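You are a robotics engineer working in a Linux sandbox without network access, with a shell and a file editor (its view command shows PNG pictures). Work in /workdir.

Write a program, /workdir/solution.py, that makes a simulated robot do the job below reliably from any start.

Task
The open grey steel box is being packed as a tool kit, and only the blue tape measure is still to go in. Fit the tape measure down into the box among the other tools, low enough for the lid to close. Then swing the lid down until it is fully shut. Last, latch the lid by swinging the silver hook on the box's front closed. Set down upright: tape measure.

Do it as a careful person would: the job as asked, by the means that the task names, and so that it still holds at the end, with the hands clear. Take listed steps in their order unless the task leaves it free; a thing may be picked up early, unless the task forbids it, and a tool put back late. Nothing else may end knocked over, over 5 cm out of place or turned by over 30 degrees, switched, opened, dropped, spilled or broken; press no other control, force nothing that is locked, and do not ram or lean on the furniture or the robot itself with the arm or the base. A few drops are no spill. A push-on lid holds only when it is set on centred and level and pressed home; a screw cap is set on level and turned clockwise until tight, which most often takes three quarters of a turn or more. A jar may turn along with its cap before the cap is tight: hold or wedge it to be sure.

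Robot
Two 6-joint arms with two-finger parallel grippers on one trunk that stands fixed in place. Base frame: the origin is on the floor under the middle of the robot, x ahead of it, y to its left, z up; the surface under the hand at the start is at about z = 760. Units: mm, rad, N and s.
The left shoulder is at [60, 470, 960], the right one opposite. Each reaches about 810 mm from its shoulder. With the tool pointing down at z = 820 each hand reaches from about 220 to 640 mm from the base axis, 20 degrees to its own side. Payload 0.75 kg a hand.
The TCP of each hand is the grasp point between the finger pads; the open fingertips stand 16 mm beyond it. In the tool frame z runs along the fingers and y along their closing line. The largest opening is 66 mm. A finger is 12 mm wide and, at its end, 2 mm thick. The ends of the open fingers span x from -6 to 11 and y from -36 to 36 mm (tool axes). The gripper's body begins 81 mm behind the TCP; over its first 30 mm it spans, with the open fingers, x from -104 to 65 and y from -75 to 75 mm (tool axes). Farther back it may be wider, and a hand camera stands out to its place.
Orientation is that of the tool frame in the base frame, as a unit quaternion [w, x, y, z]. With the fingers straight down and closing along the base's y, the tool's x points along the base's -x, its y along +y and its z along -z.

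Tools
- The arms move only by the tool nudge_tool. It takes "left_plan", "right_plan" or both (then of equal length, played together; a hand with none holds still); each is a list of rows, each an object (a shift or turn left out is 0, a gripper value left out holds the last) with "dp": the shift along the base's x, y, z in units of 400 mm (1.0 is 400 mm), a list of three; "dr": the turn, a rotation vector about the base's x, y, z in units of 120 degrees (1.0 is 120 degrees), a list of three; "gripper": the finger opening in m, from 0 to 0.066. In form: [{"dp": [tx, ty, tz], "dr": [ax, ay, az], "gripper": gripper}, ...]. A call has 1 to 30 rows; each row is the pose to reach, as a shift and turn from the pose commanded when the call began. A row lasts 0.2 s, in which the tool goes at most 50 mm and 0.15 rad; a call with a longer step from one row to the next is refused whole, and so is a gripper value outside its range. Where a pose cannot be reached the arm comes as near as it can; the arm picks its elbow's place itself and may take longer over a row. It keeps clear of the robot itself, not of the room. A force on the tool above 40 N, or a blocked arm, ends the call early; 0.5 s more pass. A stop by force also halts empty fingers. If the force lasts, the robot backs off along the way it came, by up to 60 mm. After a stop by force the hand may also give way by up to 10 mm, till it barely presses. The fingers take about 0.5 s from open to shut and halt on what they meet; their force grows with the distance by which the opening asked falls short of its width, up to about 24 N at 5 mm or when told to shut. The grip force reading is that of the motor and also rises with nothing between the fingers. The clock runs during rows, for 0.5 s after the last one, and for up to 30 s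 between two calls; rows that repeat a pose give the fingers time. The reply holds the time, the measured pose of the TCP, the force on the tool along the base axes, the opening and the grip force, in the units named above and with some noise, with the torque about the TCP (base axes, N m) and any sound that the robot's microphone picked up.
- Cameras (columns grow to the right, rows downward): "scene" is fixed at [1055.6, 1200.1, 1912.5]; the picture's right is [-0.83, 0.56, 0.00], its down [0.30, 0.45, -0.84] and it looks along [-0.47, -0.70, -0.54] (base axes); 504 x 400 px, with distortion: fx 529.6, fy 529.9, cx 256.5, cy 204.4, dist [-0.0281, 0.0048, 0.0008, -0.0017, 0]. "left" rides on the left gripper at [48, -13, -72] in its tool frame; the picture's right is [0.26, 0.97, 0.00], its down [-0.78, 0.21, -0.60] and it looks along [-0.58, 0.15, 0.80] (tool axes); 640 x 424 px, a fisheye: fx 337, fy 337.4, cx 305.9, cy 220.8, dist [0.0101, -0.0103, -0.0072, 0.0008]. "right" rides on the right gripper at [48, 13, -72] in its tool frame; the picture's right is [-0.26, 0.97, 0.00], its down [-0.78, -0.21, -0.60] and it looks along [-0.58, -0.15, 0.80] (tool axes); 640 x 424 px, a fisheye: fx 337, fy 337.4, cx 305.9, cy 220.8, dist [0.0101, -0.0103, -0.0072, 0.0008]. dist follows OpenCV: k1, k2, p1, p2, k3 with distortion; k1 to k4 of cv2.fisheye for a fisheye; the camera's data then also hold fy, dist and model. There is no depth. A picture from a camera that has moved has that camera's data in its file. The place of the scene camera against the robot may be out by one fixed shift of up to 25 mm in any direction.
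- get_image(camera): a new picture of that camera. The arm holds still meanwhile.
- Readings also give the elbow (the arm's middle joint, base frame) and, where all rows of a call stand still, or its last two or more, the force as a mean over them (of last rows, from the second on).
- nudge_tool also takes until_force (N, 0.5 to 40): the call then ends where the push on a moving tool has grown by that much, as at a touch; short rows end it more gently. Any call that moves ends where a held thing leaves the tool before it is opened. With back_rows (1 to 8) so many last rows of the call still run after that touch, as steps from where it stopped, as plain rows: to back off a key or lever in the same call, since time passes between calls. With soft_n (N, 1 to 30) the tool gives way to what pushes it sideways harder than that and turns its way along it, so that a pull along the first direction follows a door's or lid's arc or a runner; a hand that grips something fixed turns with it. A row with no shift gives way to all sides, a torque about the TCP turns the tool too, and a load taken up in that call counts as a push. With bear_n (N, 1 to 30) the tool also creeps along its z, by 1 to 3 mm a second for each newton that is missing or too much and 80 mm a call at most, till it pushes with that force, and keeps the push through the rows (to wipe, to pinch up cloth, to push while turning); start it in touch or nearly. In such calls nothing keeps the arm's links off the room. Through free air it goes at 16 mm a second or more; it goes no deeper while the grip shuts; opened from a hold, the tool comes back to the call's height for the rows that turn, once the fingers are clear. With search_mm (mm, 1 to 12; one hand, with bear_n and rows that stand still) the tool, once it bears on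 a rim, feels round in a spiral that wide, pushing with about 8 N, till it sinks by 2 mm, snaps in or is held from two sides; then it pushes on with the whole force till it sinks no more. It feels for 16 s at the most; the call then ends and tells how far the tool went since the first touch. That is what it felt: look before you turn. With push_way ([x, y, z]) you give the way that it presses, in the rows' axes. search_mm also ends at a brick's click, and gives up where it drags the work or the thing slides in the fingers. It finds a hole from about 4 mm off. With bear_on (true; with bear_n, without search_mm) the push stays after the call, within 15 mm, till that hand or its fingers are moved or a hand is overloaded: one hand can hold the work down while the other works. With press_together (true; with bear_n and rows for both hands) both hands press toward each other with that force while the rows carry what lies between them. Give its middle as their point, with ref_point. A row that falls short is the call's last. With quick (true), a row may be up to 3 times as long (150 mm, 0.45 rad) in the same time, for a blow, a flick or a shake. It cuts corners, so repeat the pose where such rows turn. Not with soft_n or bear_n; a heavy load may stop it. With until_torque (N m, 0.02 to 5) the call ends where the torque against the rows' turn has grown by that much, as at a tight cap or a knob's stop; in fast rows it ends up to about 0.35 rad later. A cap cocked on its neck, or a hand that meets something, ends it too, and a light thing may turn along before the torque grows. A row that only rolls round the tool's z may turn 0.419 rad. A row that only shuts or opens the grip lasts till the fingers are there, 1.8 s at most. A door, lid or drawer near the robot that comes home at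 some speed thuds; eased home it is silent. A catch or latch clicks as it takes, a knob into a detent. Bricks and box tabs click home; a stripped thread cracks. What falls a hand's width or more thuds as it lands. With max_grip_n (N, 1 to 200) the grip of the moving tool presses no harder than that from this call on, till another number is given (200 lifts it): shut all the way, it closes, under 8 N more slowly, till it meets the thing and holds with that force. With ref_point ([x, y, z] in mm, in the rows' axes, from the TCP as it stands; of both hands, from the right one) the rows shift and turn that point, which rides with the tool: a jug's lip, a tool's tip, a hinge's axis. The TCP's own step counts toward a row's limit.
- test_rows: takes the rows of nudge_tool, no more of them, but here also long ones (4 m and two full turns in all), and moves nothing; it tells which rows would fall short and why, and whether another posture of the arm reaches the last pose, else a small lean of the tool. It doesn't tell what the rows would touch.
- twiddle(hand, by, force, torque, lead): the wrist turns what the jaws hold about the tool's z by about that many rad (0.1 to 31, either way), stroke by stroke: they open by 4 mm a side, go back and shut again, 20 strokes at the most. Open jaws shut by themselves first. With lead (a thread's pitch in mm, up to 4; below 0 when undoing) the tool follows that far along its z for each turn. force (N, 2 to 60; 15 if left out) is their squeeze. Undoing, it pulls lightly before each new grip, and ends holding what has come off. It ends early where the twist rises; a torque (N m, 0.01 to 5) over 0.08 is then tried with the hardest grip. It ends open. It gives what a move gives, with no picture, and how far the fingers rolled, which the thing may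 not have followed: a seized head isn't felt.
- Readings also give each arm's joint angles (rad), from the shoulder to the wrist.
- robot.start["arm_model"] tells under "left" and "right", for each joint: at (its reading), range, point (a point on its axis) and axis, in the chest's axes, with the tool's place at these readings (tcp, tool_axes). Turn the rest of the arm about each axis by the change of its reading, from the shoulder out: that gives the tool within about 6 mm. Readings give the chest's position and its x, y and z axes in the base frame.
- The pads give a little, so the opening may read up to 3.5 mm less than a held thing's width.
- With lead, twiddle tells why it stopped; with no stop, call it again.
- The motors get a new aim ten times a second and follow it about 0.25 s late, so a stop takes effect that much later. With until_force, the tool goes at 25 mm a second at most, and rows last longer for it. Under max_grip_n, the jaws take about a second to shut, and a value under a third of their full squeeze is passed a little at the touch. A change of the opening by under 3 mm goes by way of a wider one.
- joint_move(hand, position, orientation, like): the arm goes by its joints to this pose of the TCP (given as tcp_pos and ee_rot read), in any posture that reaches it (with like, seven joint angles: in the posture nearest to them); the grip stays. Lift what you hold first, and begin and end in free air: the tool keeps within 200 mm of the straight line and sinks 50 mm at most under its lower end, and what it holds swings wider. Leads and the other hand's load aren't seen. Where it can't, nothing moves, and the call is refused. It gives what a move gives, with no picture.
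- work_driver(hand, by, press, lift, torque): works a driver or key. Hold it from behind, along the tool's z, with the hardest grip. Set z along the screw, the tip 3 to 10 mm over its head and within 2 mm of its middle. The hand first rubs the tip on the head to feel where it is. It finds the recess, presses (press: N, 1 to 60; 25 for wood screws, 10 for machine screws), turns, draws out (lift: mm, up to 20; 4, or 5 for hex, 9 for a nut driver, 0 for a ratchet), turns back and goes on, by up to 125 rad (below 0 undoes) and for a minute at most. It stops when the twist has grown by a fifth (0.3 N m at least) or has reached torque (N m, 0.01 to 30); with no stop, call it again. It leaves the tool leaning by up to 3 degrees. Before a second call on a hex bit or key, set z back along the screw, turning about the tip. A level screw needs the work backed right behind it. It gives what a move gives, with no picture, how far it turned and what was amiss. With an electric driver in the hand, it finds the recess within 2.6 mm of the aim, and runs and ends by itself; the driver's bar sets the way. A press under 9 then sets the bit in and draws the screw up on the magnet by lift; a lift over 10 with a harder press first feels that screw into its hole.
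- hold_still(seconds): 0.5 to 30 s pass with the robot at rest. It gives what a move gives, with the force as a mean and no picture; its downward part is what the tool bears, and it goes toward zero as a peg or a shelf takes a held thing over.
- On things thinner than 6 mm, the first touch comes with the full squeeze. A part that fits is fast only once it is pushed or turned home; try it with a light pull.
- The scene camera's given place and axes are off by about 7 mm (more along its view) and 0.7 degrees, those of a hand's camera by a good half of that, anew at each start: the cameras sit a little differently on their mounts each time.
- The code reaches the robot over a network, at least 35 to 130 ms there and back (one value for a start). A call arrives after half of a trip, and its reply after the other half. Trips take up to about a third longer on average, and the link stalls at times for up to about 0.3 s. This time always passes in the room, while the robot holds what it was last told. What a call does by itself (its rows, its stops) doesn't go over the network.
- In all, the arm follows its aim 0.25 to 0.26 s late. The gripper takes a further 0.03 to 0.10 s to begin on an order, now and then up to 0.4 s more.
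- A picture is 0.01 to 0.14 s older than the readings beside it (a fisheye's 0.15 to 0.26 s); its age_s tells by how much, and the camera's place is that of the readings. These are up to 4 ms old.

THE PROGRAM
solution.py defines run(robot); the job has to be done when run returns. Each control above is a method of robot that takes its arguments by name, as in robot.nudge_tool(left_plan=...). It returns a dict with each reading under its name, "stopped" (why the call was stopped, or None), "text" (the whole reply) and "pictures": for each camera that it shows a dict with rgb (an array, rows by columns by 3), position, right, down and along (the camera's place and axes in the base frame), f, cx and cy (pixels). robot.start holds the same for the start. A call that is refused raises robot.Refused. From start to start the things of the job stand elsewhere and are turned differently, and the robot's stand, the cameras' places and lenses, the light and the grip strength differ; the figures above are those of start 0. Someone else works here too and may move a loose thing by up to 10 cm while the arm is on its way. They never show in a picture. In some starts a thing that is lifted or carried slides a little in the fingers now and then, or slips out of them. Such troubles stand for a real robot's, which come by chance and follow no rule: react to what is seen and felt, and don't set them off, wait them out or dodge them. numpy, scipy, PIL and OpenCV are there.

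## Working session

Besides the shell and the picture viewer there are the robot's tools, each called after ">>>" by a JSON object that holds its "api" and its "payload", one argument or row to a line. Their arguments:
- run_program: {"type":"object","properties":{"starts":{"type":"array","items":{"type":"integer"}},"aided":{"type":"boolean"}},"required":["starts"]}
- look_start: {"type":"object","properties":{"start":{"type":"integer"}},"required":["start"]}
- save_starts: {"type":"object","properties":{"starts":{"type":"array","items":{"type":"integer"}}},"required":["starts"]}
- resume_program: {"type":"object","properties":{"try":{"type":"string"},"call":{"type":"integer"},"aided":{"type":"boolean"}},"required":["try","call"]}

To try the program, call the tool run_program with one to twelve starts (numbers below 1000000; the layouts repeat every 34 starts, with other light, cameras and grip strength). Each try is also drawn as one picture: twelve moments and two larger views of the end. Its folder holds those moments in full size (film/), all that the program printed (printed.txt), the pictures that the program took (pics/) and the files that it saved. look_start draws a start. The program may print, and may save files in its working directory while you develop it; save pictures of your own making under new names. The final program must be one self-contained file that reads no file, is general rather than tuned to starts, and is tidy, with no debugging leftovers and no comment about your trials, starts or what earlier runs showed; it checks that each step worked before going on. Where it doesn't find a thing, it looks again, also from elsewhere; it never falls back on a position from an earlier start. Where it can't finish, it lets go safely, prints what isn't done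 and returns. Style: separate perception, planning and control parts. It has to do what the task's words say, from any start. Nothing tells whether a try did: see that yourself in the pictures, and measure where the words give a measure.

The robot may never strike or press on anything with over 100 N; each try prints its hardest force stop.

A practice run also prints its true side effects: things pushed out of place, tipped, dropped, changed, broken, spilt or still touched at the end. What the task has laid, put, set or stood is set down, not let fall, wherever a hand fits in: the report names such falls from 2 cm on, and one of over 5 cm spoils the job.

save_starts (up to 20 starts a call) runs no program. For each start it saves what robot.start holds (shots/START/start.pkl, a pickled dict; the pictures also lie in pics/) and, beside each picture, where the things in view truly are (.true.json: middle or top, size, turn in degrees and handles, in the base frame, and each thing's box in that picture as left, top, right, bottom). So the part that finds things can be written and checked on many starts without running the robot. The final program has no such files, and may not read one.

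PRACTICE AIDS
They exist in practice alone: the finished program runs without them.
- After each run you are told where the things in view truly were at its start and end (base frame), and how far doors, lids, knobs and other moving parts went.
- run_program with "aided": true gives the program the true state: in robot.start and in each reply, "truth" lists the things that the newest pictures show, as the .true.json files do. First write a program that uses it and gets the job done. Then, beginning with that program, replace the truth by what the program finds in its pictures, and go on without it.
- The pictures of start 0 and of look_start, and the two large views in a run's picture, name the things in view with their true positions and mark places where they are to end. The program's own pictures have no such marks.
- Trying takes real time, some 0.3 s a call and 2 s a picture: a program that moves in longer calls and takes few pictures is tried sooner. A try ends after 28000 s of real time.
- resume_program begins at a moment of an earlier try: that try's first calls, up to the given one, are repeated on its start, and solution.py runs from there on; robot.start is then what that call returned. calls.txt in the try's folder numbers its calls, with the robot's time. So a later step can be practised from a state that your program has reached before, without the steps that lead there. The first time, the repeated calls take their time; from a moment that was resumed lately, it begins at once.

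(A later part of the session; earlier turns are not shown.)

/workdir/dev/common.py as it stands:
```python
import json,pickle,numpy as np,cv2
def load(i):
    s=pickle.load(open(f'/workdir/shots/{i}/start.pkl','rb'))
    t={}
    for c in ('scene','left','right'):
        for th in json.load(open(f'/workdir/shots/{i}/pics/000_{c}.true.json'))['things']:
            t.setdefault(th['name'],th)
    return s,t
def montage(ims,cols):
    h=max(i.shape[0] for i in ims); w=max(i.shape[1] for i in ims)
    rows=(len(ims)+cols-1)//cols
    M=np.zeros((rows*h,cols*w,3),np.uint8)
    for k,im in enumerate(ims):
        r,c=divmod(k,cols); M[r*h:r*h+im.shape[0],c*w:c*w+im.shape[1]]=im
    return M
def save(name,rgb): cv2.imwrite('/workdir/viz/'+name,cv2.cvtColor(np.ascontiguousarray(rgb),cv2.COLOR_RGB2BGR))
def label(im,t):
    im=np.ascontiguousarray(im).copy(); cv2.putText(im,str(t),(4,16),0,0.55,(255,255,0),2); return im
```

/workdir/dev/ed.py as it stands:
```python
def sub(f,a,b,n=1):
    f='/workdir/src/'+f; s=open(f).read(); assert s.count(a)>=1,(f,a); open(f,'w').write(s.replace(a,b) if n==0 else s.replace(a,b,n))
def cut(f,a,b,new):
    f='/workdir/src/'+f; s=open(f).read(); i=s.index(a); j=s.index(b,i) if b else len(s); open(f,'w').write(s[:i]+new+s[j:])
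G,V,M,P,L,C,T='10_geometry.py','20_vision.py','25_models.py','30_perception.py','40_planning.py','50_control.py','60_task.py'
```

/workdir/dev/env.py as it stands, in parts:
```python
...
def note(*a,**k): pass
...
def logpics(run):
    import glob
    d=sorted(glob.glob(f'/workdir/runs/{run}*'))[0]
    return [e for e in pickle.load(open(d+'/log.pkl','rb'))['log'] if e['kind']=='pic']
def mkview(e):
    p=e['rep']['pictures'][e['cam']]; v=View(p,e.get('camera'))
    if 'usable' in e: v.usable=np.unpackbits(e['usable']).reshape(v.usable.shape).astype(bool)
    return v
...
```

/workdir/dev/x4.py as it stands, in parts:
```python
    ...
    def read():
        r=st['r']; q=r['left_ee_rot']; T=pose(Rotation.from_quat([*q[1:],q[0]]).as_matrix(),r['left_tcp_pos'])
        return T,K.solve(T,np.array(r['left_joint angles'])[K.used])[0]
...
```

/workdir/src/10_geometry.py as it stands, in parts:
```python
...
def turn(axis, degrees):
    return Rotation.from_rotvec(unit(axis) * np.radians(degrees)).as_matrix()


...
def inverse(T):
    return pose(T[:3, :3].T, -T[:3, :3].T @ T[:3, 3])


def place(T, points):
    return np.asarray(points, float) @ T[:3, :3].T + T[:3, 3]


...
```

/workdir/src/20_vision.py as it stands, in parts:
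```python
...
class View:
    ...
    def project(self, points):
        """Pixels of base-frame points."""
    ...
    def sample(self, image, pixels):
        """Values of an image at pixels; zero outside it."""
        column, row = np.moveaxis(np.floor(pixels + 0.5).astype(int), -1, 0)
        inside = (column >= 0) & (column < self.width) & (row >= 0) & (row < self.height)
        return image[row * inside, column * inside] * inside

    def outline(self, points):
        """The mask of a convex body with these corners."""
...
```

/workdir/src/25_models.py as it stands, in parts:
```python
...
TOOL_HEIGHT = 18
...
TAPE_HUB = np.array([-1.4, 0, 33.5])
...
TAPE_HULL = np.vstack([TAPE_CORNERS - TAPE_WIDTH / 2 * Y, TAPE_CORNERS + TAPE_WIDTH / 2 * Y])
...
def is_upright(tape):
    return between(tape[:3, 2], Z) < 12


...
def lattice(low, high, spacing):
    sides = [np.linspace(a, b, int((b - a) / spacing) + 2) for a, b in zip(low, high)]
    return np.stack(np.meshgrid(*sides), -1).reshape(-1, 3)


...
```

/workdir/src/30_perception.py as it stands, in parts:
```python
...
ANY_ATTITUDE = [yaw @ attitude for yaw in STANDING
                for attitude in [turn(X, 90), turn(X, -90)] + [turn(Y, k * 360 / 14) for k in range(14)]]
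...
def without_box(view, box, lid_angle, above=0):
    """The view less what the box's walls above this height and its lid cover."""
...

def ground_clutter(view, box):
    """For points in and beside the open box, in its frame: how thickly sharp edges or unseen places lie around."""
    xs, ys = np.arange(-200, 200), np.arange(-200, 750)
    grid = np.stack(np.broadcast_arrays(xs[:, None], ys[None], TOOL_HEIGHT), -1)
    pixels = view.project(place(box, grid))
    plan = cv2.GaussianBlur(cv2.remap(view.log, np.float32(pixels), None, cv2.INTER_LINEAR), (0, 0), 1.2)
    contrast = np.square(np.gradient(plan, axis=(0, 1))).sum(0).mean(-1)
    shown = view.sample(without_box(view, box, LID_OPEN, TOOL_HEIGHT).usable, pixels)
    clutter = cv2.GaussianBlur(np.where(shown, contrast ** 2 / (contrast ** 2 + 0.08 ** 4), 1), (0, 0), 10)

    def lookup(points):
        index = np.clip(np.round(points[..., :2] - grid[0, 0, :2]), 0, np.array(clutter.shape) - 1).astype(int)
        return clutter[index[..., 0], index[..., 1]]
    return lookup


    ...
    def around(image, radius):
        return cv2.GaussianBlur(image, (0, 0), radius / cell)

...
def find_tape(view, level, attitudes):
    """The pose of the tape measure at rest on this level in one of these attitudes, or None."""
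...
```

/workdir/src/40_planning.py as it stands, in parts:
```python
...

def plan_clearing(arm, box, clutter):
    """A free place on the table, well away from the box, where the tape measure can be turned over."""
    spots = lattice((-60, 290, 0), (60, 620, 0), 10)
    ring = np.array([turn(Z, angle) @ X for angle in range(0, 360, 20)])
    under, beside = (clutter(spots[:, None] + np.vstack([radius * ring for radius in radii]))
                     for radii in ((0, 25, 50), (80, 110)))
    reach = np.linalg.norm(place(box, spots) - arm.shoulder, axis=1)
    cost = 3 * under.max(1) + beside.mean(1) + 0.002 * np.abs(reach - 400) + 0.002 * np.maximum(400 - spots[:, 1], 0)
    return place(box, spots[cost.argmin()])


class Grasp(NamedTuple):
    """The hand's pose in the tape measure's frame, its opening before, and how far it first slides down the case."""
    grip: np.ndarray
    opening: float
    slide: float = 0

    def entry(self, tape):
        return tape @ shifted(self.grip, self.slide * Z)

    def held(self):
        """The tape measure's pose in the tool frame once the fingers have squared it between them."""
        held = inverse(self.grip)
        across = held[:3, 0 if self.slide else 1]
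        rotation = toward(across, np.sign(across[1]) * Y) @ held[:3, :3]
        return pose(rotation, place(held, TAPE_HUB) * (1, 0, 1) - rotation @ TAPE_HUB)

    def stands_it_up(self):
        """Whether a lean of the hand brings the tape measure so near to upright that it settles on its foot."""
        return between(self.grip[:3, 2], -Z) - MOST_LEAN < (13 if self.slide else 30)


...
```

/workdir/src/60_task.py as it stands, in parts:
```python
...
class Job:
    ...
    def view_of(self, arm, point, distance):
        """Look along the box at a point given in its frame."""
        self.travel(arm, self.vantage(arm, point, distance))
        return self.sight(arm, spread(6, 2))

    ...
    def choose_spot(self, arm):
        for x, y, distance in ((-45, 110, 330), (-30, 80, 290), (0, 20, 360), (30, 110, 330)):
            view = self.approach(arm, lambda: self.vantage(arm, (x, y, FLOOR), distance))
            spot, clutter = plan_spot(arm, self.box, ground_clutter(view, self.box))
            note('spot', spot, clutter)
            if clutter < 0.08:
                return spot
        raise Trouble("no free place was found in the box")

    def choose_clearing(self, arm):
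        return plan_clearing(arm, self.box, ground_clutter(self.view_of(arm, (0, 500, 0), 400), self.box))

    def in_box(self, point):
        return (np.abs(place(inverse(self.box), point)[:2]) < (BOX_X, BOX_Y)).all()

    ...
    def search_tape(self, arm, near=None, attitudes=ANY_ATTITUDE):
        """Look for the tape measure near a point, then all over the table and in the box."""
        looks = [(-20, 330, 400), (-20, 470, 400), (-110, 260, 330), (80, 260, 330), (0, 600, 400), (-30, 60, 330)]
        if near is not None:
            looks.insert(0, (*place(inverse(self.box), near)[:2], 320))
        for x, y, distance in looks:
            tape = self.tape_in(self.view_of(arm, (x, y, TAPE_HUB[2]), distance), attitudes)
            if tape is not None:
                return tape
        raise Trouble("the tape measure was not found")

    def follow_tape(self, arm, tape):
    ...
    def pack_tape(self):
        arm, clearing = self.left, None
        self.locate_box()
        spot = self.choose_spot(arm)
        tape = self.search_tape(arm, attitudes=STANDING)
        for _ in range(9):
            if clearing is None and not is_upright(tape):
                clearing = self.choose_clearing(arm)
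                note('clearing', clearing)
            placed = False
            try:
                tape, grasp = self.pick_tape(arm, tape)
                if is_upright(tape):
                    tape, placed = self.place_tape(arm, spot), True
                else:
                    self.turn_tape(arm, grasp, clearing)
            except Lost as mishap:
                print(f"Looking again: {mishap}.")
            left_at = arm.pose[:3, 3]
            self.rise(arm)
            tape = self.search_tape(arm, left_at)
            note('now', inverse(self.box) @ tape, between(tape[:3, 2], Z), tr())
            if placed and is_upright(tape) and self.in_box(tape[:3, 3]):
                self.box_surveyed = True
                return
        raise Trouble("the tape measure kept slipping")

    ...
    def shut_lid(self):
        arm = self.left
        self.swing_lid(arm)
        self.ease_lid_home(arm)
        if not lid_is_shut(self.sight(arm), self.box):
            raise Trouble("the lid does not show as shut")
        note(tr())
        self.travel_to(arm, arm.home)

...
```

>>> {"api": "run_program", "payload": {
  "starts": [2,3,5,6,12,19],
  "aided": true
}}

```text
start 2: the program ran to its end; ended at 268 s after 132 calls; force stops 0; side effects: none; picture: runs/024_start2/film.png
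truly, at the start (base frame, mm): tape measure middle [533.0, 333.0, 793.0], turned -141.0 degrees; safe box top [470.0, 0.0, 764.0], turned -90.0 degrees; battery box lid middle [618.0, 1.0, 980.0], turned to 105.0 degrees (shut 0.0, open 105.0); battery box hook middle [361.0, -26.0, 857.0], turned to 70.0 degrees (shut 0.0, open 70.0); sanding block middle [450.0, 410.0, 775.0], turned -90.0 degrees
truly, at the end (base frame, mm): tape measure middle [430.0, 94.0, 797.0], turned -90.0 degrees; safe box top [470.0, 0.0, 764.0], turned -90.0 degrees; battery box lid middle [618.0, 1.0, 980.0], turned to 105.0 degrees (shut 0.0, open 105.0); battery box hook middle [361.0, -26.0, 857.0], turned to 70.0 degrees (shut 0.0, open 70.0); torch middle [470.0, 90.0, 786.0], turned -90.0 degrees; steel battery box middle [470.0, 0.0, 821.0], turned -90.0 degrees; stubby screwdriver middle [513.0, 55.0, 780.0], turned -90.0 degrees; spring clamp middle [492.0, -106.0, 776.0], turned -90.0 degrees; sanding block middle [448.0, 414.0, 775.0], turned -90.0 degrees; plug adapter middle [681.0, 147.0, 764.0], turned -75.0 degrees; pliers middle [685.0, 17.0, 768.0], turned -8.0 degrees
truly, parts that move: battery box lid turns from 0 (shut) to 105 (open) degrees: 105 at the start, 105 to 105 on the way, 105 at the end; battery box hook turns from 0 (shut) to 70 (open) degrees: 70 at the start, 70 to 70 on the way, 70 at the end; hot air switch slides from 0 (shut) to 10 (open) mm: 0 at the start, 0 to 0 on the way, 0 at the end
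packed

start 3: the program ran to its end; ended at 262 s after 132 calls; force stops 0; side effects: none; picture: runs/024_start3/film.png
truly, at the start (base frame, mm): tape measure middle [267.0, 380.0, 793.0], turned -81.0 degrees; safe box top [370.0, 0.0, 764.0], turned -90.0 degrees; battery box lid middle [518.0, 1.0, 980.0], turned to 105.0 degrees (shut 0.0, open 105.0); battery box hook middle [261.0, -26.0, 857.0], turned to 70.0 degrees (shut 0.0, open 70.0); sanding block middle [350.0, 410.0, 775.0], turned -90.0 degrees
truly, at the end (base frame, mm): tape measure middle [330.0, 110.0, 797.0], turned 89.0 degrees; safe box top [370.0, 0.0, 764.0], turned -90.0 degrees; battery box lid middle [518.0, 1.0, 980.0], turned to 105.0 degrees (shut 0.0, open 105.0); battery box hook middle [261.0, -26.0, 857.0], turned to 70.0 degrees (shut 0.0, open 70.0); torch middle [370.0, 90.0, 786.0], turned -90.0 degrees; stubby screwdriver middle [413.0, 55.0, 780.0], turned -90.0 degrees; steel battery box middle [370.0, 0.0, 821.0], turned -90.0 degrees; sanding block middle [350.0, 410.0, 775.0], turned -90.0 degrees; spring clamp middle [392.0, -106.0, 776.0], turned -90.0 degrees; plug adapter middle [581.0, 147.0, 764.0], turned -75.0 degrees; pliers middle [585.0, 17.0, 768.0], turned -8.0 degrees; solder reel middle [555.0, 435.0, 779.0], turned -90.0 degrees
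truly, parts that move: battery box lid turns from 0 (shut) to 105 (open) degrees: 105 at the start, 105 to 105 on the way, 105 at the end; battery box hook turns from 0 (shut) to 70 (open) degrees: 70 at the start, 70 to 70 on the way, 70 at the end; hot air switch slides from 0 (shut) to 10 (open) mm: 0 at the start, 0 to 0 on the way, 0 at the end
packed

start 5: the program ran to its end; ended at 339 s after 162 calls; force stops 0; side effects: sanding block was pushed out of place; picture: runs/024_start5/film.png
truly, at the start (base frame, mm): tape measure middle [269.0, 131.0, 793.0], turned -172.0 degrees; safe box top [370.0, -100.0, 764.0], turned -90.0 degrees; battery box lid middle [518.0, -99.0, 980.0], turned to 105.0 degrees (shut 0.0, open 105.0); battery box hook middle [261.0, -126.0, 857.0], turned to 70.0 degrees (shut 0.0, open 70.0); sanding block middle [350.0, 310.0, 775.0], turned -90.0 degrees; black propeller middle [611.0, -397.0, 874.0], turned -134.0 degrees; motor bell middle [627.0, -413.0, 874.0], turned to 0.0 degrees (shut 0.0, open 360.0)
truly, at the end (base frame, mm): tape measure middle [329.0, 16.0, 797.0], turned -91.0 degrees; safe box top [370.0, -100.0, 764.0], turned -90.0 degrees; battery box lid middle [518.0, -99.0, 980.0], turned to 105.0 degrees (shut 0.0, open 105.0); battery box hook middle [261.0, -126.0, 857.0], turned to 70.0 degrees (shut 0.0, open 70.0); torch middle [370.0, -10.0, 786.0], turned -90.0 degrees; stubby screwdriver middle [413.0, -45.0, 780.0], turned -90.0 degrees; steel battery box middle [370.0, -100.0, 821.0], turned -90.0 degrees; sanding block middle [325.0, 258.0, 775.0], turned -93.0 degrees; plug adapter middle [581.0, 47.0, 764.0], turned -75.0 degrees; spring clamp middle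 [392.0, -206.0, 776.0], turned -90.0 degrees; black propeller middle [611.0, -397.0, 874.0], turned -134.0 degrees; motor bell middle [627.0, -413.0, 874.0], turned to 0.0 degrees (shut 0.0, open 360.0); solder reel middle [555.0, 335.0, 779.0], turned -90.0 degrees
truly, parts that move: battery box lid turns from 0 (shut) to 105 (open) degrees: 105 at the start, 105 to 105 on the way, 105 at the end; battery box hook turns from 0 (shut) to 70 (open) degrees: 70 at the start, 70 to 70 on the way, 70 at the end; motor bell turns from 0 (shut) to 360 (open) degrees: 0 at the start, 0 to 0 on the way, 0 at the end; hot air switch slides from 0 (shut) to 10 (open) mm: 0 at the start, 0 to 0 on the way, 0 at the end
Looking again: the tape measure slipped out of the fingers.
Looking again: the tape measure slipped out of the fingers.
packed

start 6: the program ran to its end; ended at 311 s after 145 calls; force stops 0; side effects: none; picture: runs/024_start6/film.png
truly, at the start (base frame, mm): tape measure middle [411.0, 210.0, 793.0], turned -14.0 degrees; safe box top [322.0, -93.0, 764.0], turned -89.0 degrees; battery box lid middle [470.0, -88.0, 980.0], turned to 105.0 degrees (shut 0.0, open 105.0); battery box hook middle [214.0, -121.0, 857.0], turned to 70.0 degrees (shut 0.0, open 70.0); sanding block middle [350.0, 360.0, 775.0], turned -90.0 degrees; black propeller middle [611.0, -347.0, 874.0], turned -134.0 degrees; motor bell middle [627.0, -363.0, 874.0], turned to 0.0 degrees (shut 0.0, open 360.0)
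truly, at the end (base frame, mm): tape measure middle [279.0, 18.0, 797.0], turned 91.0 degrees; safe box top [322.0, -93.0, 764.0], turned -89.0 degrees; battery box lid middle [470.0, -88.0, 980.0], turned to 105.0 degrees (shut 0.0, open 105.0); battery box hook middle [214.0, -121.0, 857.0], turned to 70.0 degrees (shut 0.0, open 70.0); torch middle [320.0, -3.0, 786.0], turned -89.0 degrees; stubby screwdriver middle [364.0, -37.0, 780.0], turned -89.0 degrees; steel battery box middle [322.0, -93.0, 821.0], turned -89.0 degrees; spring clamp middle [346.0, -199.0, 776.0], turned -89.0 degrees; plug adapter middle [581.0, 97.0, 764.0], turned -75.0 degrees; sanding block middle [344.0, 406.0, 775.0], turned -87.0 degrees; black propeller middle [611.0, -347.0, 874.0], turned -134.0 degrees; motor bell middle [627.0, -363.0, 874.0], turned to 0.0 degrees (shut 0.0, open 360.0)
truly, parts that move: battery box lid turns from 0 (shut) to 105 (open) degrees: 105 at the start, 105 to 105 on the way, 105 at the end; battery box hook turns from 0 (shut) to 70 (open) degrees: 70 at the start, 70 to 70 on the way, 70 at the end; motor bell turns from 0 (shut) to 360 (open) degrees: 0 at the start, 0 to 0 on the way, 0 at the end; hot air switch slides from 0 (shut) to 10 (open) mm: 0 at the start, 0 to 0 on the way, 0 at the end
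packed

start 12: the program ran to its end; ended at 308 s after 147 calls; force stops 0; side effects: none; picture: runs/024_start12/film.png
truly, at the start (base frame, mm): tape measure middle [359.0, 296.0, 793.0], turned -60.0 degrees; safe box top [370.0, 0.0, 764.0], turned -90.0 degrees; battery box lid middle [518.0, 1.0, 980.0], turned to 105.0 degrees (shut 0.0, open 105.0); battery box hook middle [261.0, -26.0, 857.0], turned to 70.0 degrees (shut 0.0, open 70.0); sanding block middle [350.0, 410.0, 775.0], turned -90.0 degrees
truly, at the end (base frame, mm): tape measure middle [330.0, 108.0, 797.0], turned 90.0 degrees; safe box top [370.0, 0.0, 764.0], turned -90.0 degrees; battery box lid middle [518.0, 1.0, 980.0], turned to 105.0 degrees (shut 0.0, open 105.0); battery box hook middle [261.0, -26.0, 857.0], turned to 70.0 degrees (shut 0.0, open 70.0); torch middle [370.0, 90.0, 786.0], turned -90.0 degrees; steel battery box middle [370.0, 0.0, 821.0], turned -90.0 degrees; stubby screwdriver middle [413.0, 55.0, 780.0], turned -90.0 degrees; sanding block middle [350.0, 410.0, 775.0], turned -90.0 degrees; spring clamp middle [392.0, -106.0, 776.0], turned -90.0 degrees; plug adapter middle [581.0, 147.0, 764.0], turned -75.0 degrees; pliers middle [585.0, 17.0, 768.0], turned -8.0 degrees; solder reel middle [555.0, 435.0, 779.0], turned -90.0 degrees
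truly, parts that move: battery box lid turns from 0 (shut) to 105 (open) degrees: 105 at the start, 105 to 105 on the way, 105 at the end; battery box hook turns from 0 (shut) to 70 (open) degrees: 70 at the start, 70 to 70 on the way, 70 at the end; hot air switch slides from 0 (shut) to 10 (open) mm: 0 at the start, 0 to 0 on the way, 0 at the end
Looking again: the tape measure slipped out of the fingers.
packed

start 19: the program ran to its end; ended at 38 s after 20 calls; force stops 0; side effects: tape measure tipped; tape measure was let fall 4 cm into its place; picture: runs/024_start19/film.png
truly, at the start (base frame, mm): tape measure middle [308.0, 354.0, 793.0], turned 121.0 degrees; safe box top [411.0, -32.0, 764.0], turned -84.0 degrees; battery box lid middle [558.0, -14.0, 980.0], turned to 105.0 degrees (shut 0.0, open 105.0); battery box hook middle [306.0, -70.0, 857.0], turned to 70.0 degrees (shut 0.0, open 70.0); sanding block middle [400.0, 410.0, 775.0], turned -90.0 degrees
truly, at the end (base frame, mm): tape measure middle [349.0, 375.0, 776.0], turned 108.0 degrees; safe box top [411.0, -32.0, 764.0], turned -84.0 degrees; battery box lid middle [558.0, -14.0, 980.0], turned to 105.0 degrees (shut 0.0, open 105.0); battery box hook middle [306.0, -70.0, 857.0], turned to 70.0 degrees (shut 0.0, open 70.0); sanding block middle [418.0, 422.0, 775.0], turned -74.0 degrees; solder reel middle [605.0, 435.0, 779.0], turned -90.0 degrees; torch middle [401.0, 57.0, 786.0], turned -83.0 degrees; stubby screwdriver middle [448.0, 28.0, 780.0], turned -83.0 degrees; steel battery box middle [411.0, -32.0, 821.0], turned -84.0 degrees; plug adapter middle [631.0, 147.0, 764.0], turned -75.0 degrees
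truly, parts that move: battery box lid turns from 0 (shut) to 105 (open) degrees: 105 at the start, 105 to 105 on the way, 105 at the end; battery box hook turns from 0 (shut) to 70 (open) degrees: 70 at the start, 70 to 70 on the way, 70 at the end
FAIL the tape measure slipped out of the fingers
```

```bash
cd /workdir; for s in 5 6 12 2 3; do echo == $s; grep -v -E "sight|creep|track_box|above|box \[4|: box" runs/024_start$s/notes.txt | sed -n '/TOPPLED/,$p' | cut -c1-130; done
```

```text
== 5
27: TOPPLED
30: find_tape [372.4 182.2 777.1 -56.0] 89.94 0.71
30: truth ([397.0, 201.0, 776.0], -56.0, 90)
32: clearing [405.4 440.6 760.1]
32: grasp merit 8.27 (66, 11, True, 28)
35: track [373.5 183.1 777.2 -54.5] 0.50
38: track [373.8 181.9 777.9 -53.8] 0.46
40: at grasp [-0.5 1.4 1.6 -0.0 -0.4 0.1]
44: track [47.3 -0.3 31.1 -89.8] 0.39
44: held [17.8 1.0 15.3] -61.80 64.90
45: set down merit 33.58 True
  [48] time_s: 107.8 heard: thud
49: track [47.0 -0.3 31.0 -89.8] 0.00
49: held [17.8 1.0 15.3] -61.80 44.30
49: set down merit 39.10 True
  [50] time_s: 110.4 stopped in row 1 (left hand): the held thing left the tool; the commanded pose is now the measured one
Looking again: the tape measure slipped out of the fingers.
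54: find_tape [397.5 395.4 774.6 -23.2] 90.09 0.65
54: truth ([383.0, 368.0, 776.0], -24.0, 90)
54: now [24.1 499.7 16.7 -23.0] 90.00  lid 105.0 hook 70.0
54: grasp merit 8.08 (66, 11, True, 28)
57: track [390.8 410.2 778.1 -22.6] 0.53
59: grasp merit 8.09 (66, 11, True, 28)
62: track [390.7 409.5 777.8 -23.3] 0.60
66: track [393.4 407.1 778.9 -23.8] 0.50
70: at grasp [-1.3 0.1 0.5 0.3 -0.0 0.1]
74: track [-40.2 -1.4 31.5 -90.0] 0.31
74: held [-10.5 -0.0 15.9] 62.44 65.10
75: set down merit 34.05 True
  [78] time_s: 173.8 stopped in row 4 (left hand): the held thing left the tool; the commanded pose is now the measured one
Looking again: the tape measure slipped out of the fingers.
82: find_tape [418.0 460.0 775.4 5.4] 90.01 0.78
82: truth ([413.0, 494.0, 776.0], 5.0, 90)
82: now [44.0 566.0 18.1 5.6] 90.00  lid 105.0 hook 70.0
82: grasp merit 8.11 (66, 11, True, 28)
85: track [425.1 459.9 776.0 6.6] 0.43
89: track [426.0 461.3 776.0 6.7] 0.00
89: find_tape [355.2 460.3 775.7 7.3] 89.95 0.46
91: grasp merit 8.11 (66, 11, True, 28)
94: track [359.3 462.2 776.3 7.7] 0.44
98: track [357.6 462.1 776.5 8.7] 0.47
102: at grasp [0.8 0.3 2.3 0.4 0.1 0.3]
106: track [47.7 -0.2 30.5 -90.0] 0.35
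106: held [17.9 1.3 15.1] -62.77 65.20
107: set down merit 33.42 True
111: track [47.7 0.0 30.4 -89.8] 0.35
111: held [17.9 1.4 15.1] -62.65 65.20
111: set down merit 39.17 True
120: down [28.9 541.4 8.1 -9.5] 12.29
126: find_tape [407.5 429.6 758.0 -14.8] 0.05 0.52
126: truth ([406.0, 431.0, 793.0], -15.0, 1)
126: now [33.3 536.0 1.2 -14.6] 0.00  lid 105.0 hook 70.0
126: grasp merit 11.93 (66, 0, True, 0)
129: track [406.3 432.2 758.7 -12.8] 0.47
133: track [407.2 431.5 760.1 -13.2] 0.49
136: at grasp [-2.4 0.9 1.2 -0.3 0.2 -0.1]
139: track [-2.0 -0.3 51.7 179.9] 0.46
139: held [-0.7 -0.3 18.2] -0.22 31.50
144: track [0.3 -0.2 55.7 179.9] 0.39
144: held [1.4 -0.2 22.2] -0.45 31.50
147: track [0.2 -0.1 56.2 179.8] 0.48
147: held [1.4 -0.1 22.7] -0.47 31.50
149: track [0.2 -0.2 56.2 179.7] 0.38
149: held [1.2 -0.1 22.7] -0.56 31.50
157: down [-42.2 115.5 5.1 -90.2] 0.66
162: find_tape [330.7 21.8 766.0 -90.4] 0.10 0.42
162: truth ([329.0, 16.0, 797.0], -91.0, 1)
162: now [-43.5 115.0 1.2 -90.2] 0.00  box [370.0, -100.0]  lid 105.0 hook 70.0
packed
== 6
27: TOPPLED
29: find_tape [287.4 215.2 778.5 93.4] 90.15 0.56
29: truth ([317.0, 214.0, 776.0], 95.0, 90)
31: clearing [375.7 307.1 761.6]
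31: grasp merit 8.48 (66, 11, True, 28)
34: track [287.3 210.4 777.5 94.7] 0.45
38: track [286.9 210.6 777.1 96.5] 0.40
42: at grasp [-2.9 2.4 0.2 -0.4 0.3 0.3]
46: track [46.8 1.3 31.7 90.0] 0.39
46: held [17.2 -0.0 16.1] -62.18 65.00
47: set down merit 32.35 True
51: track [46.6 0.8 35.6 90.0] 0.35
51: held [19.0 -0.5 16.7] -55.55 64.00
51: set down merit 39.14 True
55: down [67.0 395.9 35.1 137.2] 4.08
61: find_tape [357.9 303.5 777.8 149.5] 90.17 0.65
61: truth ([340.0, 273.0, 776.0], 149.0, 90)
61: now [44.0 394.2 16.6 148.3] 90.00  lid 105.0 hook 70.0
61: grasp merit 8.00 (66, 11, True, 28)
64: track [358.5 307.9 779.1 149.6] 0.56
68: track [358.9 305.1 779.0 147.6] 0.00
68: find_tape [158.4 175.5 778.2 -43.2] 90.01 0.01
72: find_tape [436.3 287.6 778.2 149.0] 90.10 0.61
72: truth ([418.0, 257.0, 776.0], 149.0, 90)
72: grasp merit 8.05 (66, 11, True, 28)
75: track [436.4 292.2 779.2 148.6] 0.58
79: track [438.0 291.2 778.5 148.4] 0.48
82: at grasp [-0.5 0.4 -0.4 0.1 0.1 -0.2]
86: track [-42.4 1.6 31.5 90.0] 0.40
86: held [-12.3 0.1 16.9] 64.11 64.90
87: set down merit 34.61 True
91: track [-42.8 0.6 33.7 90.2] 0.46
91: held [-13.5 -0.7 17.5] 61.05 63.90
91: set down merit 39.21 True
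98: down [57.2 403.5 7.1 157.9] 11.18
104: find_tape [367.4 315.8 763.4 158.5] 0.21 0.61
104: truth ([367.0, 314.0, 793.0], 158.0, 1)
104: now [55.0 406.7 0.7 157.3] 0.00  lid 105.0 hook 70.0
104: grasp merit 11.96 (66, 0, True, 0)
107: track [367.5 315.5 763.7 158.2] 0.65
111: track [367.9 315.1 763.5 158.7] 0.61
115: at grasp [-2.3 1.5 -0.8 0.1 -0.1 -0.2]
118: track [-1.3 -0.7 54.1 -0.4] 0.11
118: held [-1.4 0.0 18.5] 0.00 31.80
123: track [-1.7 -0.9 59.6 -0.3] 0.32
123: held [-1.9 -1.0 26.1] 2.20 31.80
129: track [-2.0 -1.0 65.5 -0.2] 0.39
129: held [-2.9 -1.1 32.0] 0.88 31.80
131: track [-2.1 -0.6 67.8 -0.2] 0.48
131: held [-3.3 -0.6 34.3] 0.28 31.80
140: down [-40.9 110.2 13.3 90.0] 0.33
145: find_tape [282.6 21.3 765.6 90.1] 0.20 0.40
145: truth ([279.0, 18.0, 797.0], 91.0, 1)
145: now [-40.1 110.4 1.3 88.9] 0.00  box [322.0, -93.0]  lid 105.0 hook 70.0
packed
== 12
25: TOPPLED
27: find_tape [311.5 288.7 823.6 167.4] 153.88 0.56
27: truth ([295.0, 293.0, 793.0], 169.0, 155)
29: clearing [404.9 540.3 761.3]
29: grasp merit 8.67 (66, 0, False, 4)
32: track [309.6 289.9 823.7 168.3] 0.38
36: track [309.5 290.2 823.6 168.7] 0.37
38: at grasp [-0.3 -0.2 1.2 -0.2 -0.3 0.4]
41: track [-13.7 -0.4 -10.2 0.0] 0.36
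41: held [0.9 -0.2 19.9] 151.73 31.30
42: set down merit 33.78 False
45: track [-14.2 -0.4 -5.9 0.1] 0.33
45: held [1.8 -0.2 23.5] 149.04 31.30
45: set down merit 38.26 False
54: down [36.6 513.3 56.6 171.1] 129.03
60: find_tape [392.5 497.8 778.1 173.3] 90.01 0.65
60: truth ([395.0, 531.0, 776.0], 174.0, 90)
60: now [19.7 499.3 16.6 173.2] 90.00  lid 105.0 hook 70.0
60: grasp merit 8.27 (66, 11, True, 28)
63: track [394.8 499.2 778.1 173.3] 0.43
65: track [395.1 498.5 777.5 174.4] 0.45
67: at grasp [-0.2 0.2 0.9 -0.0 0.0 0.3]
71: track [46.6 0.5 31.1 89.8] 0.39
71: held [17.0 -0.8 15.3] -61.96 64.90
  [72] time_s: 158.1 stopped in row 6 (left hand): the held thing left the tool; the commanded pose is now the measured one
Looking again: the tape measure slipped out of the fingers.
76: find_tape [394.2 526.7 776.7 171.7] 89.93 0.61
76: truth ([398.0, 560.0, 776.0], 172.0, 90)
76: now [21.6 530.1 16.9 171.7] 90.00  lid 105.0 hook 70.0
76: grasp merit 8.32 (66, 11, True, 28)
79: track [395.3 527.0 776.4 171.6] 0.47
83: track [396.0 526.9 776.1 172.3] 0.48
87: at grasp [0.4 -0.8 2.1 -0.1 -0.1 0.0]
91: track [46.6 0.3 30.2 89.8] 0.40
91: held [17.0 -1.0 14.5] -61.92 65.10
92: set down merit 32.92 True
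96: track [48.8 0.2 32.3 89.7] 0.40
96: held [19.6 -1.1 15.9] -60.83 64.20
96: set down merit 39.14 True
105: down [32.3 538.0 4.9 -179.7] 10.52
111: find_tape [406.3 535.3 760.5 179.8] 0.12 0.56
111: truth ([406.0, 536.0, 793.0], -180.0, 1)
111: now [33.6 538.9 0.9 179.8] 0.00  lid 105.0 hook 70.0
111: grasp merit 11.90 (66, 0, True, 0)
114: track [406.7 535.9 761.5 -178.3] 0.57
117: track [406.7 535.9 762.7 -178.5] 0.55
121: at grasp [-0.8 -0.0 1.7 -0.2 -0.2 -0.5]
124: track [-0.5 -0.1 53.6 -0.1] 0.51
124: held [-1.9 -0.2 20.1] 0.11 31.70
129: track [-0.8 -0.3 52.7 -0.1] 0.49
129: held [-1.9 -0.4 19.2] 0.62 31.70
133: track [-0.9 -0.2 52.7 -0.1] 0.47
133: held [-1.9 -0.4 19.2] 0.55 31.70
135: track [-0.8 -0.1 52.5 -0.1] 0.48
135: held [-1.8 -0.4 19.0] 0.62 31.70
142: down [-39.3 107.8 9.9 90.2] 0.65
147: find_tape [331.7 110.0 765.0 89.1] 0.05 0.45
147: truth ([330.0, 108.0, 797.0], 90.0, 1)
147: now [-41.1 105.5 1.3 89.0] 0.00  box [370.0, 0.0]  lid 105.0 hook 70.0
packed
== 2
27: TOPPLED
29: find_tape [501.4 303.5 802.7 113.1] 78.61 0.32
29: truth ([488.0, 324.0, 794.0], -67.0, 174)
31: clearing [451.0 557.3 766.4]
31: grasp merit 11.46 (66, 0, True, 4)
34: track [500.8 298.3 802.8 112.7] 0.19
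34: find_tape [489.9 323.5 830.2 112.7] 177.29 0.43
36: grasp merit 8.50 (66, 0, False, 3)
39: track [490.1 323.3 830.2 112.9] 0.44
42: track [489.2 324.7 830.0 112.6] 0.37
43: at grasp [-0.5 -0.6 1.0 -0.0 -0.1 -0.4]
46: track [-0.5 -0.7 -14.7 -0.2] 0.05
46: held [1.4 0.0 18.5] -180.00 31.70
47: set down merit 32.85 False
50: track [1.8 -0.7 -12.8 -0.6] 0.04
50: held [1.4 0.0 18.5] -180.00 31.70
50: set down merit 38.46 False
59: down [-20.5 533.5 64.8 -168.9] 138.21
65: find_tape [453.3 514.3 780.3 12.7] 89.95 0.71
65: truth ([445.0, 545.0, 776.0], 13.0, 90)
65: now [-18.6 514.6 16.8 12.9] 90.00  lid 105.0 hook 70.0
65: grasp merit 8.11 (66, 11, True, 28)
68: track [454.2 511.4 780.6 13.1] 0.41
72: track [453.9 510.8 780.9 13.9] 0.31
74: at grasp [-1.6 0.4 0.1 0.1 0.1 0.3]
78: track [43.9 -0.5 36.2 -90.1] 0.33
78: held [14.5 1.0 20.0] -61.17 65.00
79: set down merit 34.53 True
83: track [44.5 -0.4 35.7 -90.1] 0.41
83: held [14.7 1.1 20.3] -62.72 65.00
83: set down merit 39.33 True
91: down [-21.8 550.4 6.6 9.7] 12.28
97: find_tape [446.8 550.1 763.7 4.4] 0.09 0.56
97: truth ([446.0, 549.0, 793.0], 5.0, 1)
97: now [-25.2 551.3 1.0 4.6] 0.00  lid 105.0 hook 70.0
97: grasp merit 11.94 (66, 0, True, 0)
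100: track [444.8 548.6 763.7 5.8] 0.57
104: track [445.9 547.6 763.1 5.7] 0.53
108: at grasp [0.1 0.5 0.9 -0.0 -0.0 -0.3]
111: track [-0.9 -0.1 53.0 179.9] 0.39
111: held [2.0 -0.2 19.5] 2.51 31.70
116: track [-0.9 -0.4 52.5 179.8] 0.43
116: held [1.9 -0.4 19.1] 2.51 31.70
120: track [-0.9 -0.4 52.6 179.8] 0.42
120: held [1.9 -0.4 19.2] 2.43 31.70
122: track [-1.0 -0.5 52.5 179.8] 0.37
122: held [2.0 -0.5 19.1] 2.65 31.70
127: down [-41.9 93.1 12.2 -89.9] 1.10
132: find_tape [432.1 100.7 767.8 -90.6] 0.12 0.52
132: truth ([430.0, 94.0, 797.0], -90.0, 1)
packed
== 3
27: TOPPLED
29: find_tape [422.0 291.0 824.5 97.8] 153.26 0.47
29: truth ([417.0, 304.0, 793.0], 97.0, 155)
31: clearing [405.2 542.4 762.0]
31: grasp merit 8.40 (66, 0, False, 3)
34: track [419.0 289.7 824.3 97.2] 0.42
38: track [418.8 289.8 823.5 97.0] 0.38
42: at grasp [-1.3 0.0 -0.4 0.1 0.0 0.0]
45: track [-13.0 -0.5 -12.0 -0.4] 0.10
45: held [1.4 0.0 18.5] 150.00 31.50
46: set down merit 32.12 False
49: track [-12.6 -0.5 -12.1 -0.4] 0.24
49: held [1.7 -0.4 18.2] 152.28 31.50
49: set down merit 37.28 False
58: down [35.6 519.8 55.8 169.3] 130.70
64: find_tape [386.8 504.9 777.7 172.2] 90.02 0.60
64: truth ([390.0, 537.0, 776.0], 173.0, 90)
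64: now [14.7 506.7 16.8 172.0] 90.00  lid 105.0 hook 70.0
64: grasp merit 8.29 (66, 11, True, 28)
67: track [385.6 505.0 776.9 172.8] 0.42
71: track [385.4 504.6 775.9 173.2] 0.45
75: at grasp [-0.1 0.3 1.9 0.2 -0.1 -0.1]
79: track [47.1 0.8 30.7 90.0] 0.35
79: held [17.1 -0.6 15.9] -63.69 65.30
80: set down merit 33.01 True
84: track [47.1 0.4 30.6 90.2] 0.49
84: held [17.4 -1.2 15.1] -62.46 65.20
84: set down merit 39.16 True
93: down [28.9 536.7 6.6 -179.8] 12.63
99: find_tape [399.2 538.6 760.0 -179.5] 0.11 0.51
99: truth ([399.0, 539.0, 793.0], -179.0, 1)
99: now [26.5 541.5 0.9 -179.7] 0.00  lid 105.0 hook 70.0
99: grasp merit 11.90 (66, 0, True, 0)
102: track [400.2 539.0 760.9 -177.8] 0.57
106: track [399.9 538.8 762.3 -178.0] 0.50
108: at grasp [1.4 -0.6 2.2 0.0 -0.2 0.3]
111: track [1.8 -0.1 53.2 -0.1] 0.51
111: held [0.7 -0.2 19.7] 0.48 31.40
116: track [1.8 0.1 53.2 -0.2] 0.50
116: held [0.7 -0.2 19.7] 0.46 31.40
119: track [1.8 0.2 53.2 -0.3] 0.55
119: held [0.7 -0.1 19.6] 0.47 31.40
121: track [1.8 0.2 53.1 -0.3] 0.42
121: held [0.7 -0.1 19.6] 0.50 31.40
127: down [-41.9 107.8 10.6 89.5] 0.43
132: find_tape [332.0 110.4 763.7 88.8] 0.13 0.42
132: truth ([330.0, 110.0, 797.0], 89.0, 1)
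132: now [-41.5 107.8 1.3 88.6] 0.00  box [370.0, 0.0]  lid 105.0 hook 70.0
packed
```

```bash
cd /workdir/dev; cat > t38.py <<'EOF'
from env import *
out=[]
for r in sorted(glob.glob('/workdir/runs/024_*')):
    N=open(r+'/notes.txt').read().split('\n'); l=[l for l in N if 'clearing' in l]
    if not l: continue
    n=int(l[0].split(':')[0]); e=[e for e in logpics(r.split('/')[-1]) if e['n']==n][0]; v=mkview(e); box=e['box']
    xs, ys = np.arange(-200, 200), np.arange(200, 750)
    grid = np.stack(np.broadcast_arrays(xs[:, None], ys[None], TOOL_HEIGHT), -1)
    plan=cv2.remap(v.rgb,np.float32(v.project(place(box,grid))),None,cv2.INTER_LINEAR)
    cl=ground_clutter(v,box)(grid)
    c=place(inverse(box),np.array(l[0].split('[')[1].split(']')[0].split(),float))
    cv2.circle(plan,(int(c[1]-200),int(c[0]+200)),50,(255,0,0),1)
    out.append(np.vstack([label(plan,r[-7:]),np.uint8(255*np.dstack([cl**.5]*3))])[:, :])
save('a.png',cv2.resize(montage(out,5),None,fx=.65,fy=.65))
EOF
python3 t38.py
```

```text
(no output)
```

View /workdir/viz/a.png

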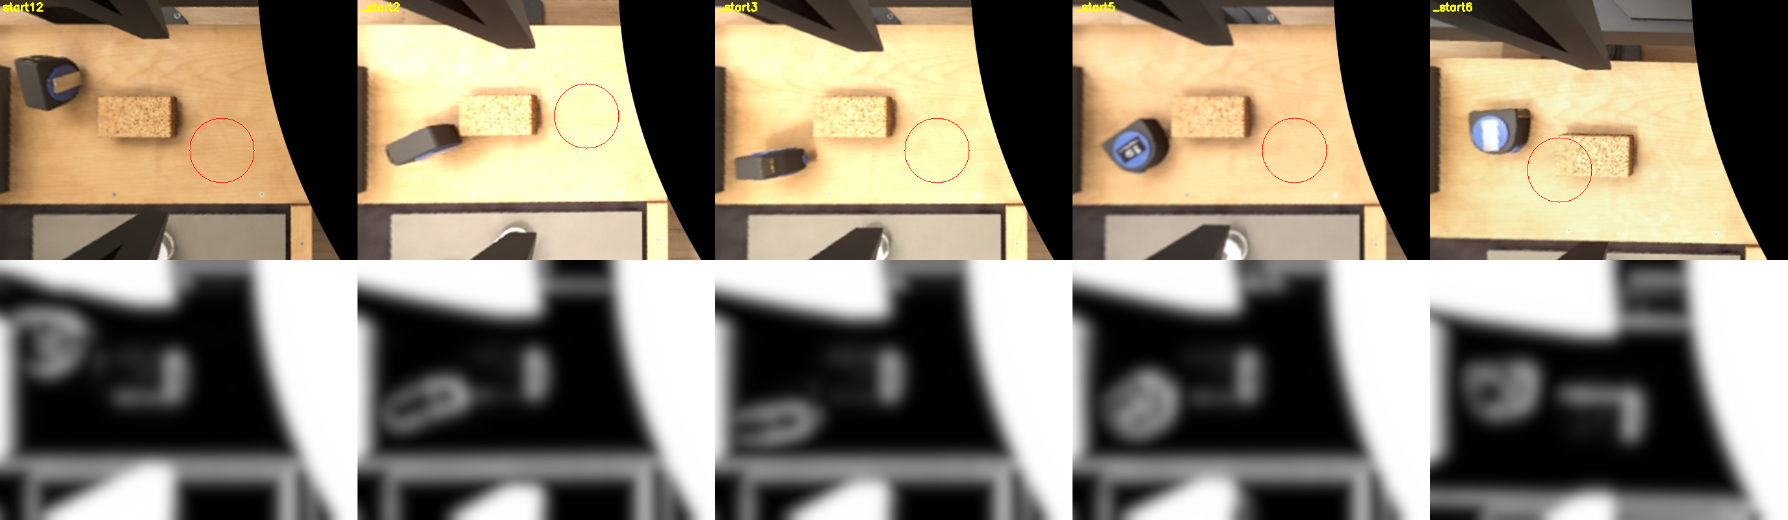

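```bash
cd /workdir/dev; python3 - <<'EOF'
from ed import *
sub(P,'''def ground_clutter(view, box):
    """For points in and beside the open box, in its frame: how thickly sharp edges or unseen places lie around."""''',
'''def ground_clutter(view, box, faintest, tape=None):
    """For points in the box's frame: how thickly unseen places and edges (but the tape measure's) lie around."""''')
sub(P,'''    clutter = cv2.GaussianBlur(np.where(shown, contrast ** 2 / (contrast ** 2 + 0.08 ** 4), 1), (0, 0), 10)
''','''    if tape is not None:
        contrast *= ~view.sample(cv2.dilate(np.uint8(view.outline(place(tape, TAPE_HULL))), np.ones((19, 19))) > 0, pixels)
    clutter = cv2.GaussianBlur(np.where(shown, contrast ** 2 / (contrast ** 2 + faintest ** 4), 1), (0, 0), 10)
''')
cut(L,"def plan_clearing","class Grasp",'''def plan_clearing(box, clutter, tape):
    """A free place on the table where the tape measure can be turned over, with a short and free way to it."""
    spots = lattice((-60, 280, 0), (60, 620, 0), 10)
    start = place(inverse(box) @ tape, TAPE_HUB)
    ring = np.array([turn(Z, angle) @ X for angle in range(0, 360, 20)])
    under, beside = (clutter(spots[:, None] + np.vstack([radius * ring for radius in radii]))
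                     for radii in ((0, 25, 50), (70, 100)))
    cost = 2 * under.max(1) + beside.mean(1) + 0.3 * clutter(np.linspace(start, spots, 20)).max(0)
    return place(box, spots[np.argmin(cost + 0.001 * np.linalg.norm(spots - start, axis=1))])


''')
sub(T,"ground_clutter(view, self.box))","ground_clutter(view, self.box, 0.08))")
cut(T,"    def choose_clearing","    def in_box",'''    def choose_clearing(self, arm, tape):
        y = np.clip(place(inverse(self.box) @ tape, TAPE_HUB)[1], 420, 540)
        return plan_clearing(self.box, ground_clutter(self.view_of(arm, (0, y, 0), 400), self.box, 0.03, tape), tape)

''')
sub(T,'''        arm, clearing = self.left, None
''','''        arm = self.left
''')
sub(T,'''            if clearing is None and not is_upright(tape):
                clearing = self.choose_clearing(arm)
                note('clearing', clearing)
''','''            clearing = None if is_upright(tape) else self.choose_clearing(arm, tape)
            note('clearing', clearing)
''')
EOF
cat > t38.py <<'EOF'
from env import *
out=[]
for r in sorted(glob.glob('/workdir/runs/024_*')):
    N=open(r+'/notes.txt').read().split('\n'); l=[l for l in N if 'clearing' in l]
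    if not l: continue
    n=int(l[0].split(':')[0]); e=[e for e in logpics(r.split('/')[-1]) if e['n']==n][0]; v=mkview(e); box=e['box']
    tape=find_tape(without_box(v,box,105,70),box[2,3]+1,ANY_ATTITUDE)
    xs, ys = np.arange(-200, 200), np.arange(200, 750)
    grid = np.stack(np.broadcast_arrays(xs[:, None], ys[None], TOOL_HEIGHT), -1)
    plan=cv2.remap(v.rgb,np.float32(v.project(place(box,grid))),None,cv2.INTER_LINEAR)
    ims=[]
    for th,col in ((.03,(255,0,0)),(.02,(0,0,255))):
        f=ground_clutter(v,box,th,tape); cl=f(grid); ims.append(np.uint8(255*np.dstack([cl]*3)))
        c=place(inverse(box),plan_clearing(box,f,tape)); cv2.circle(plan,(int(c[1]-200),int(c[0]+200)),50,col,2)
    out.append(np.vstack([label(plan,r[-7:]),*ims]))
save('a.png',cv2.resize(montage(out,5),None,fx=.55,fy=.55))
EOF
python3 t38.py
```

```text
(no output)
```

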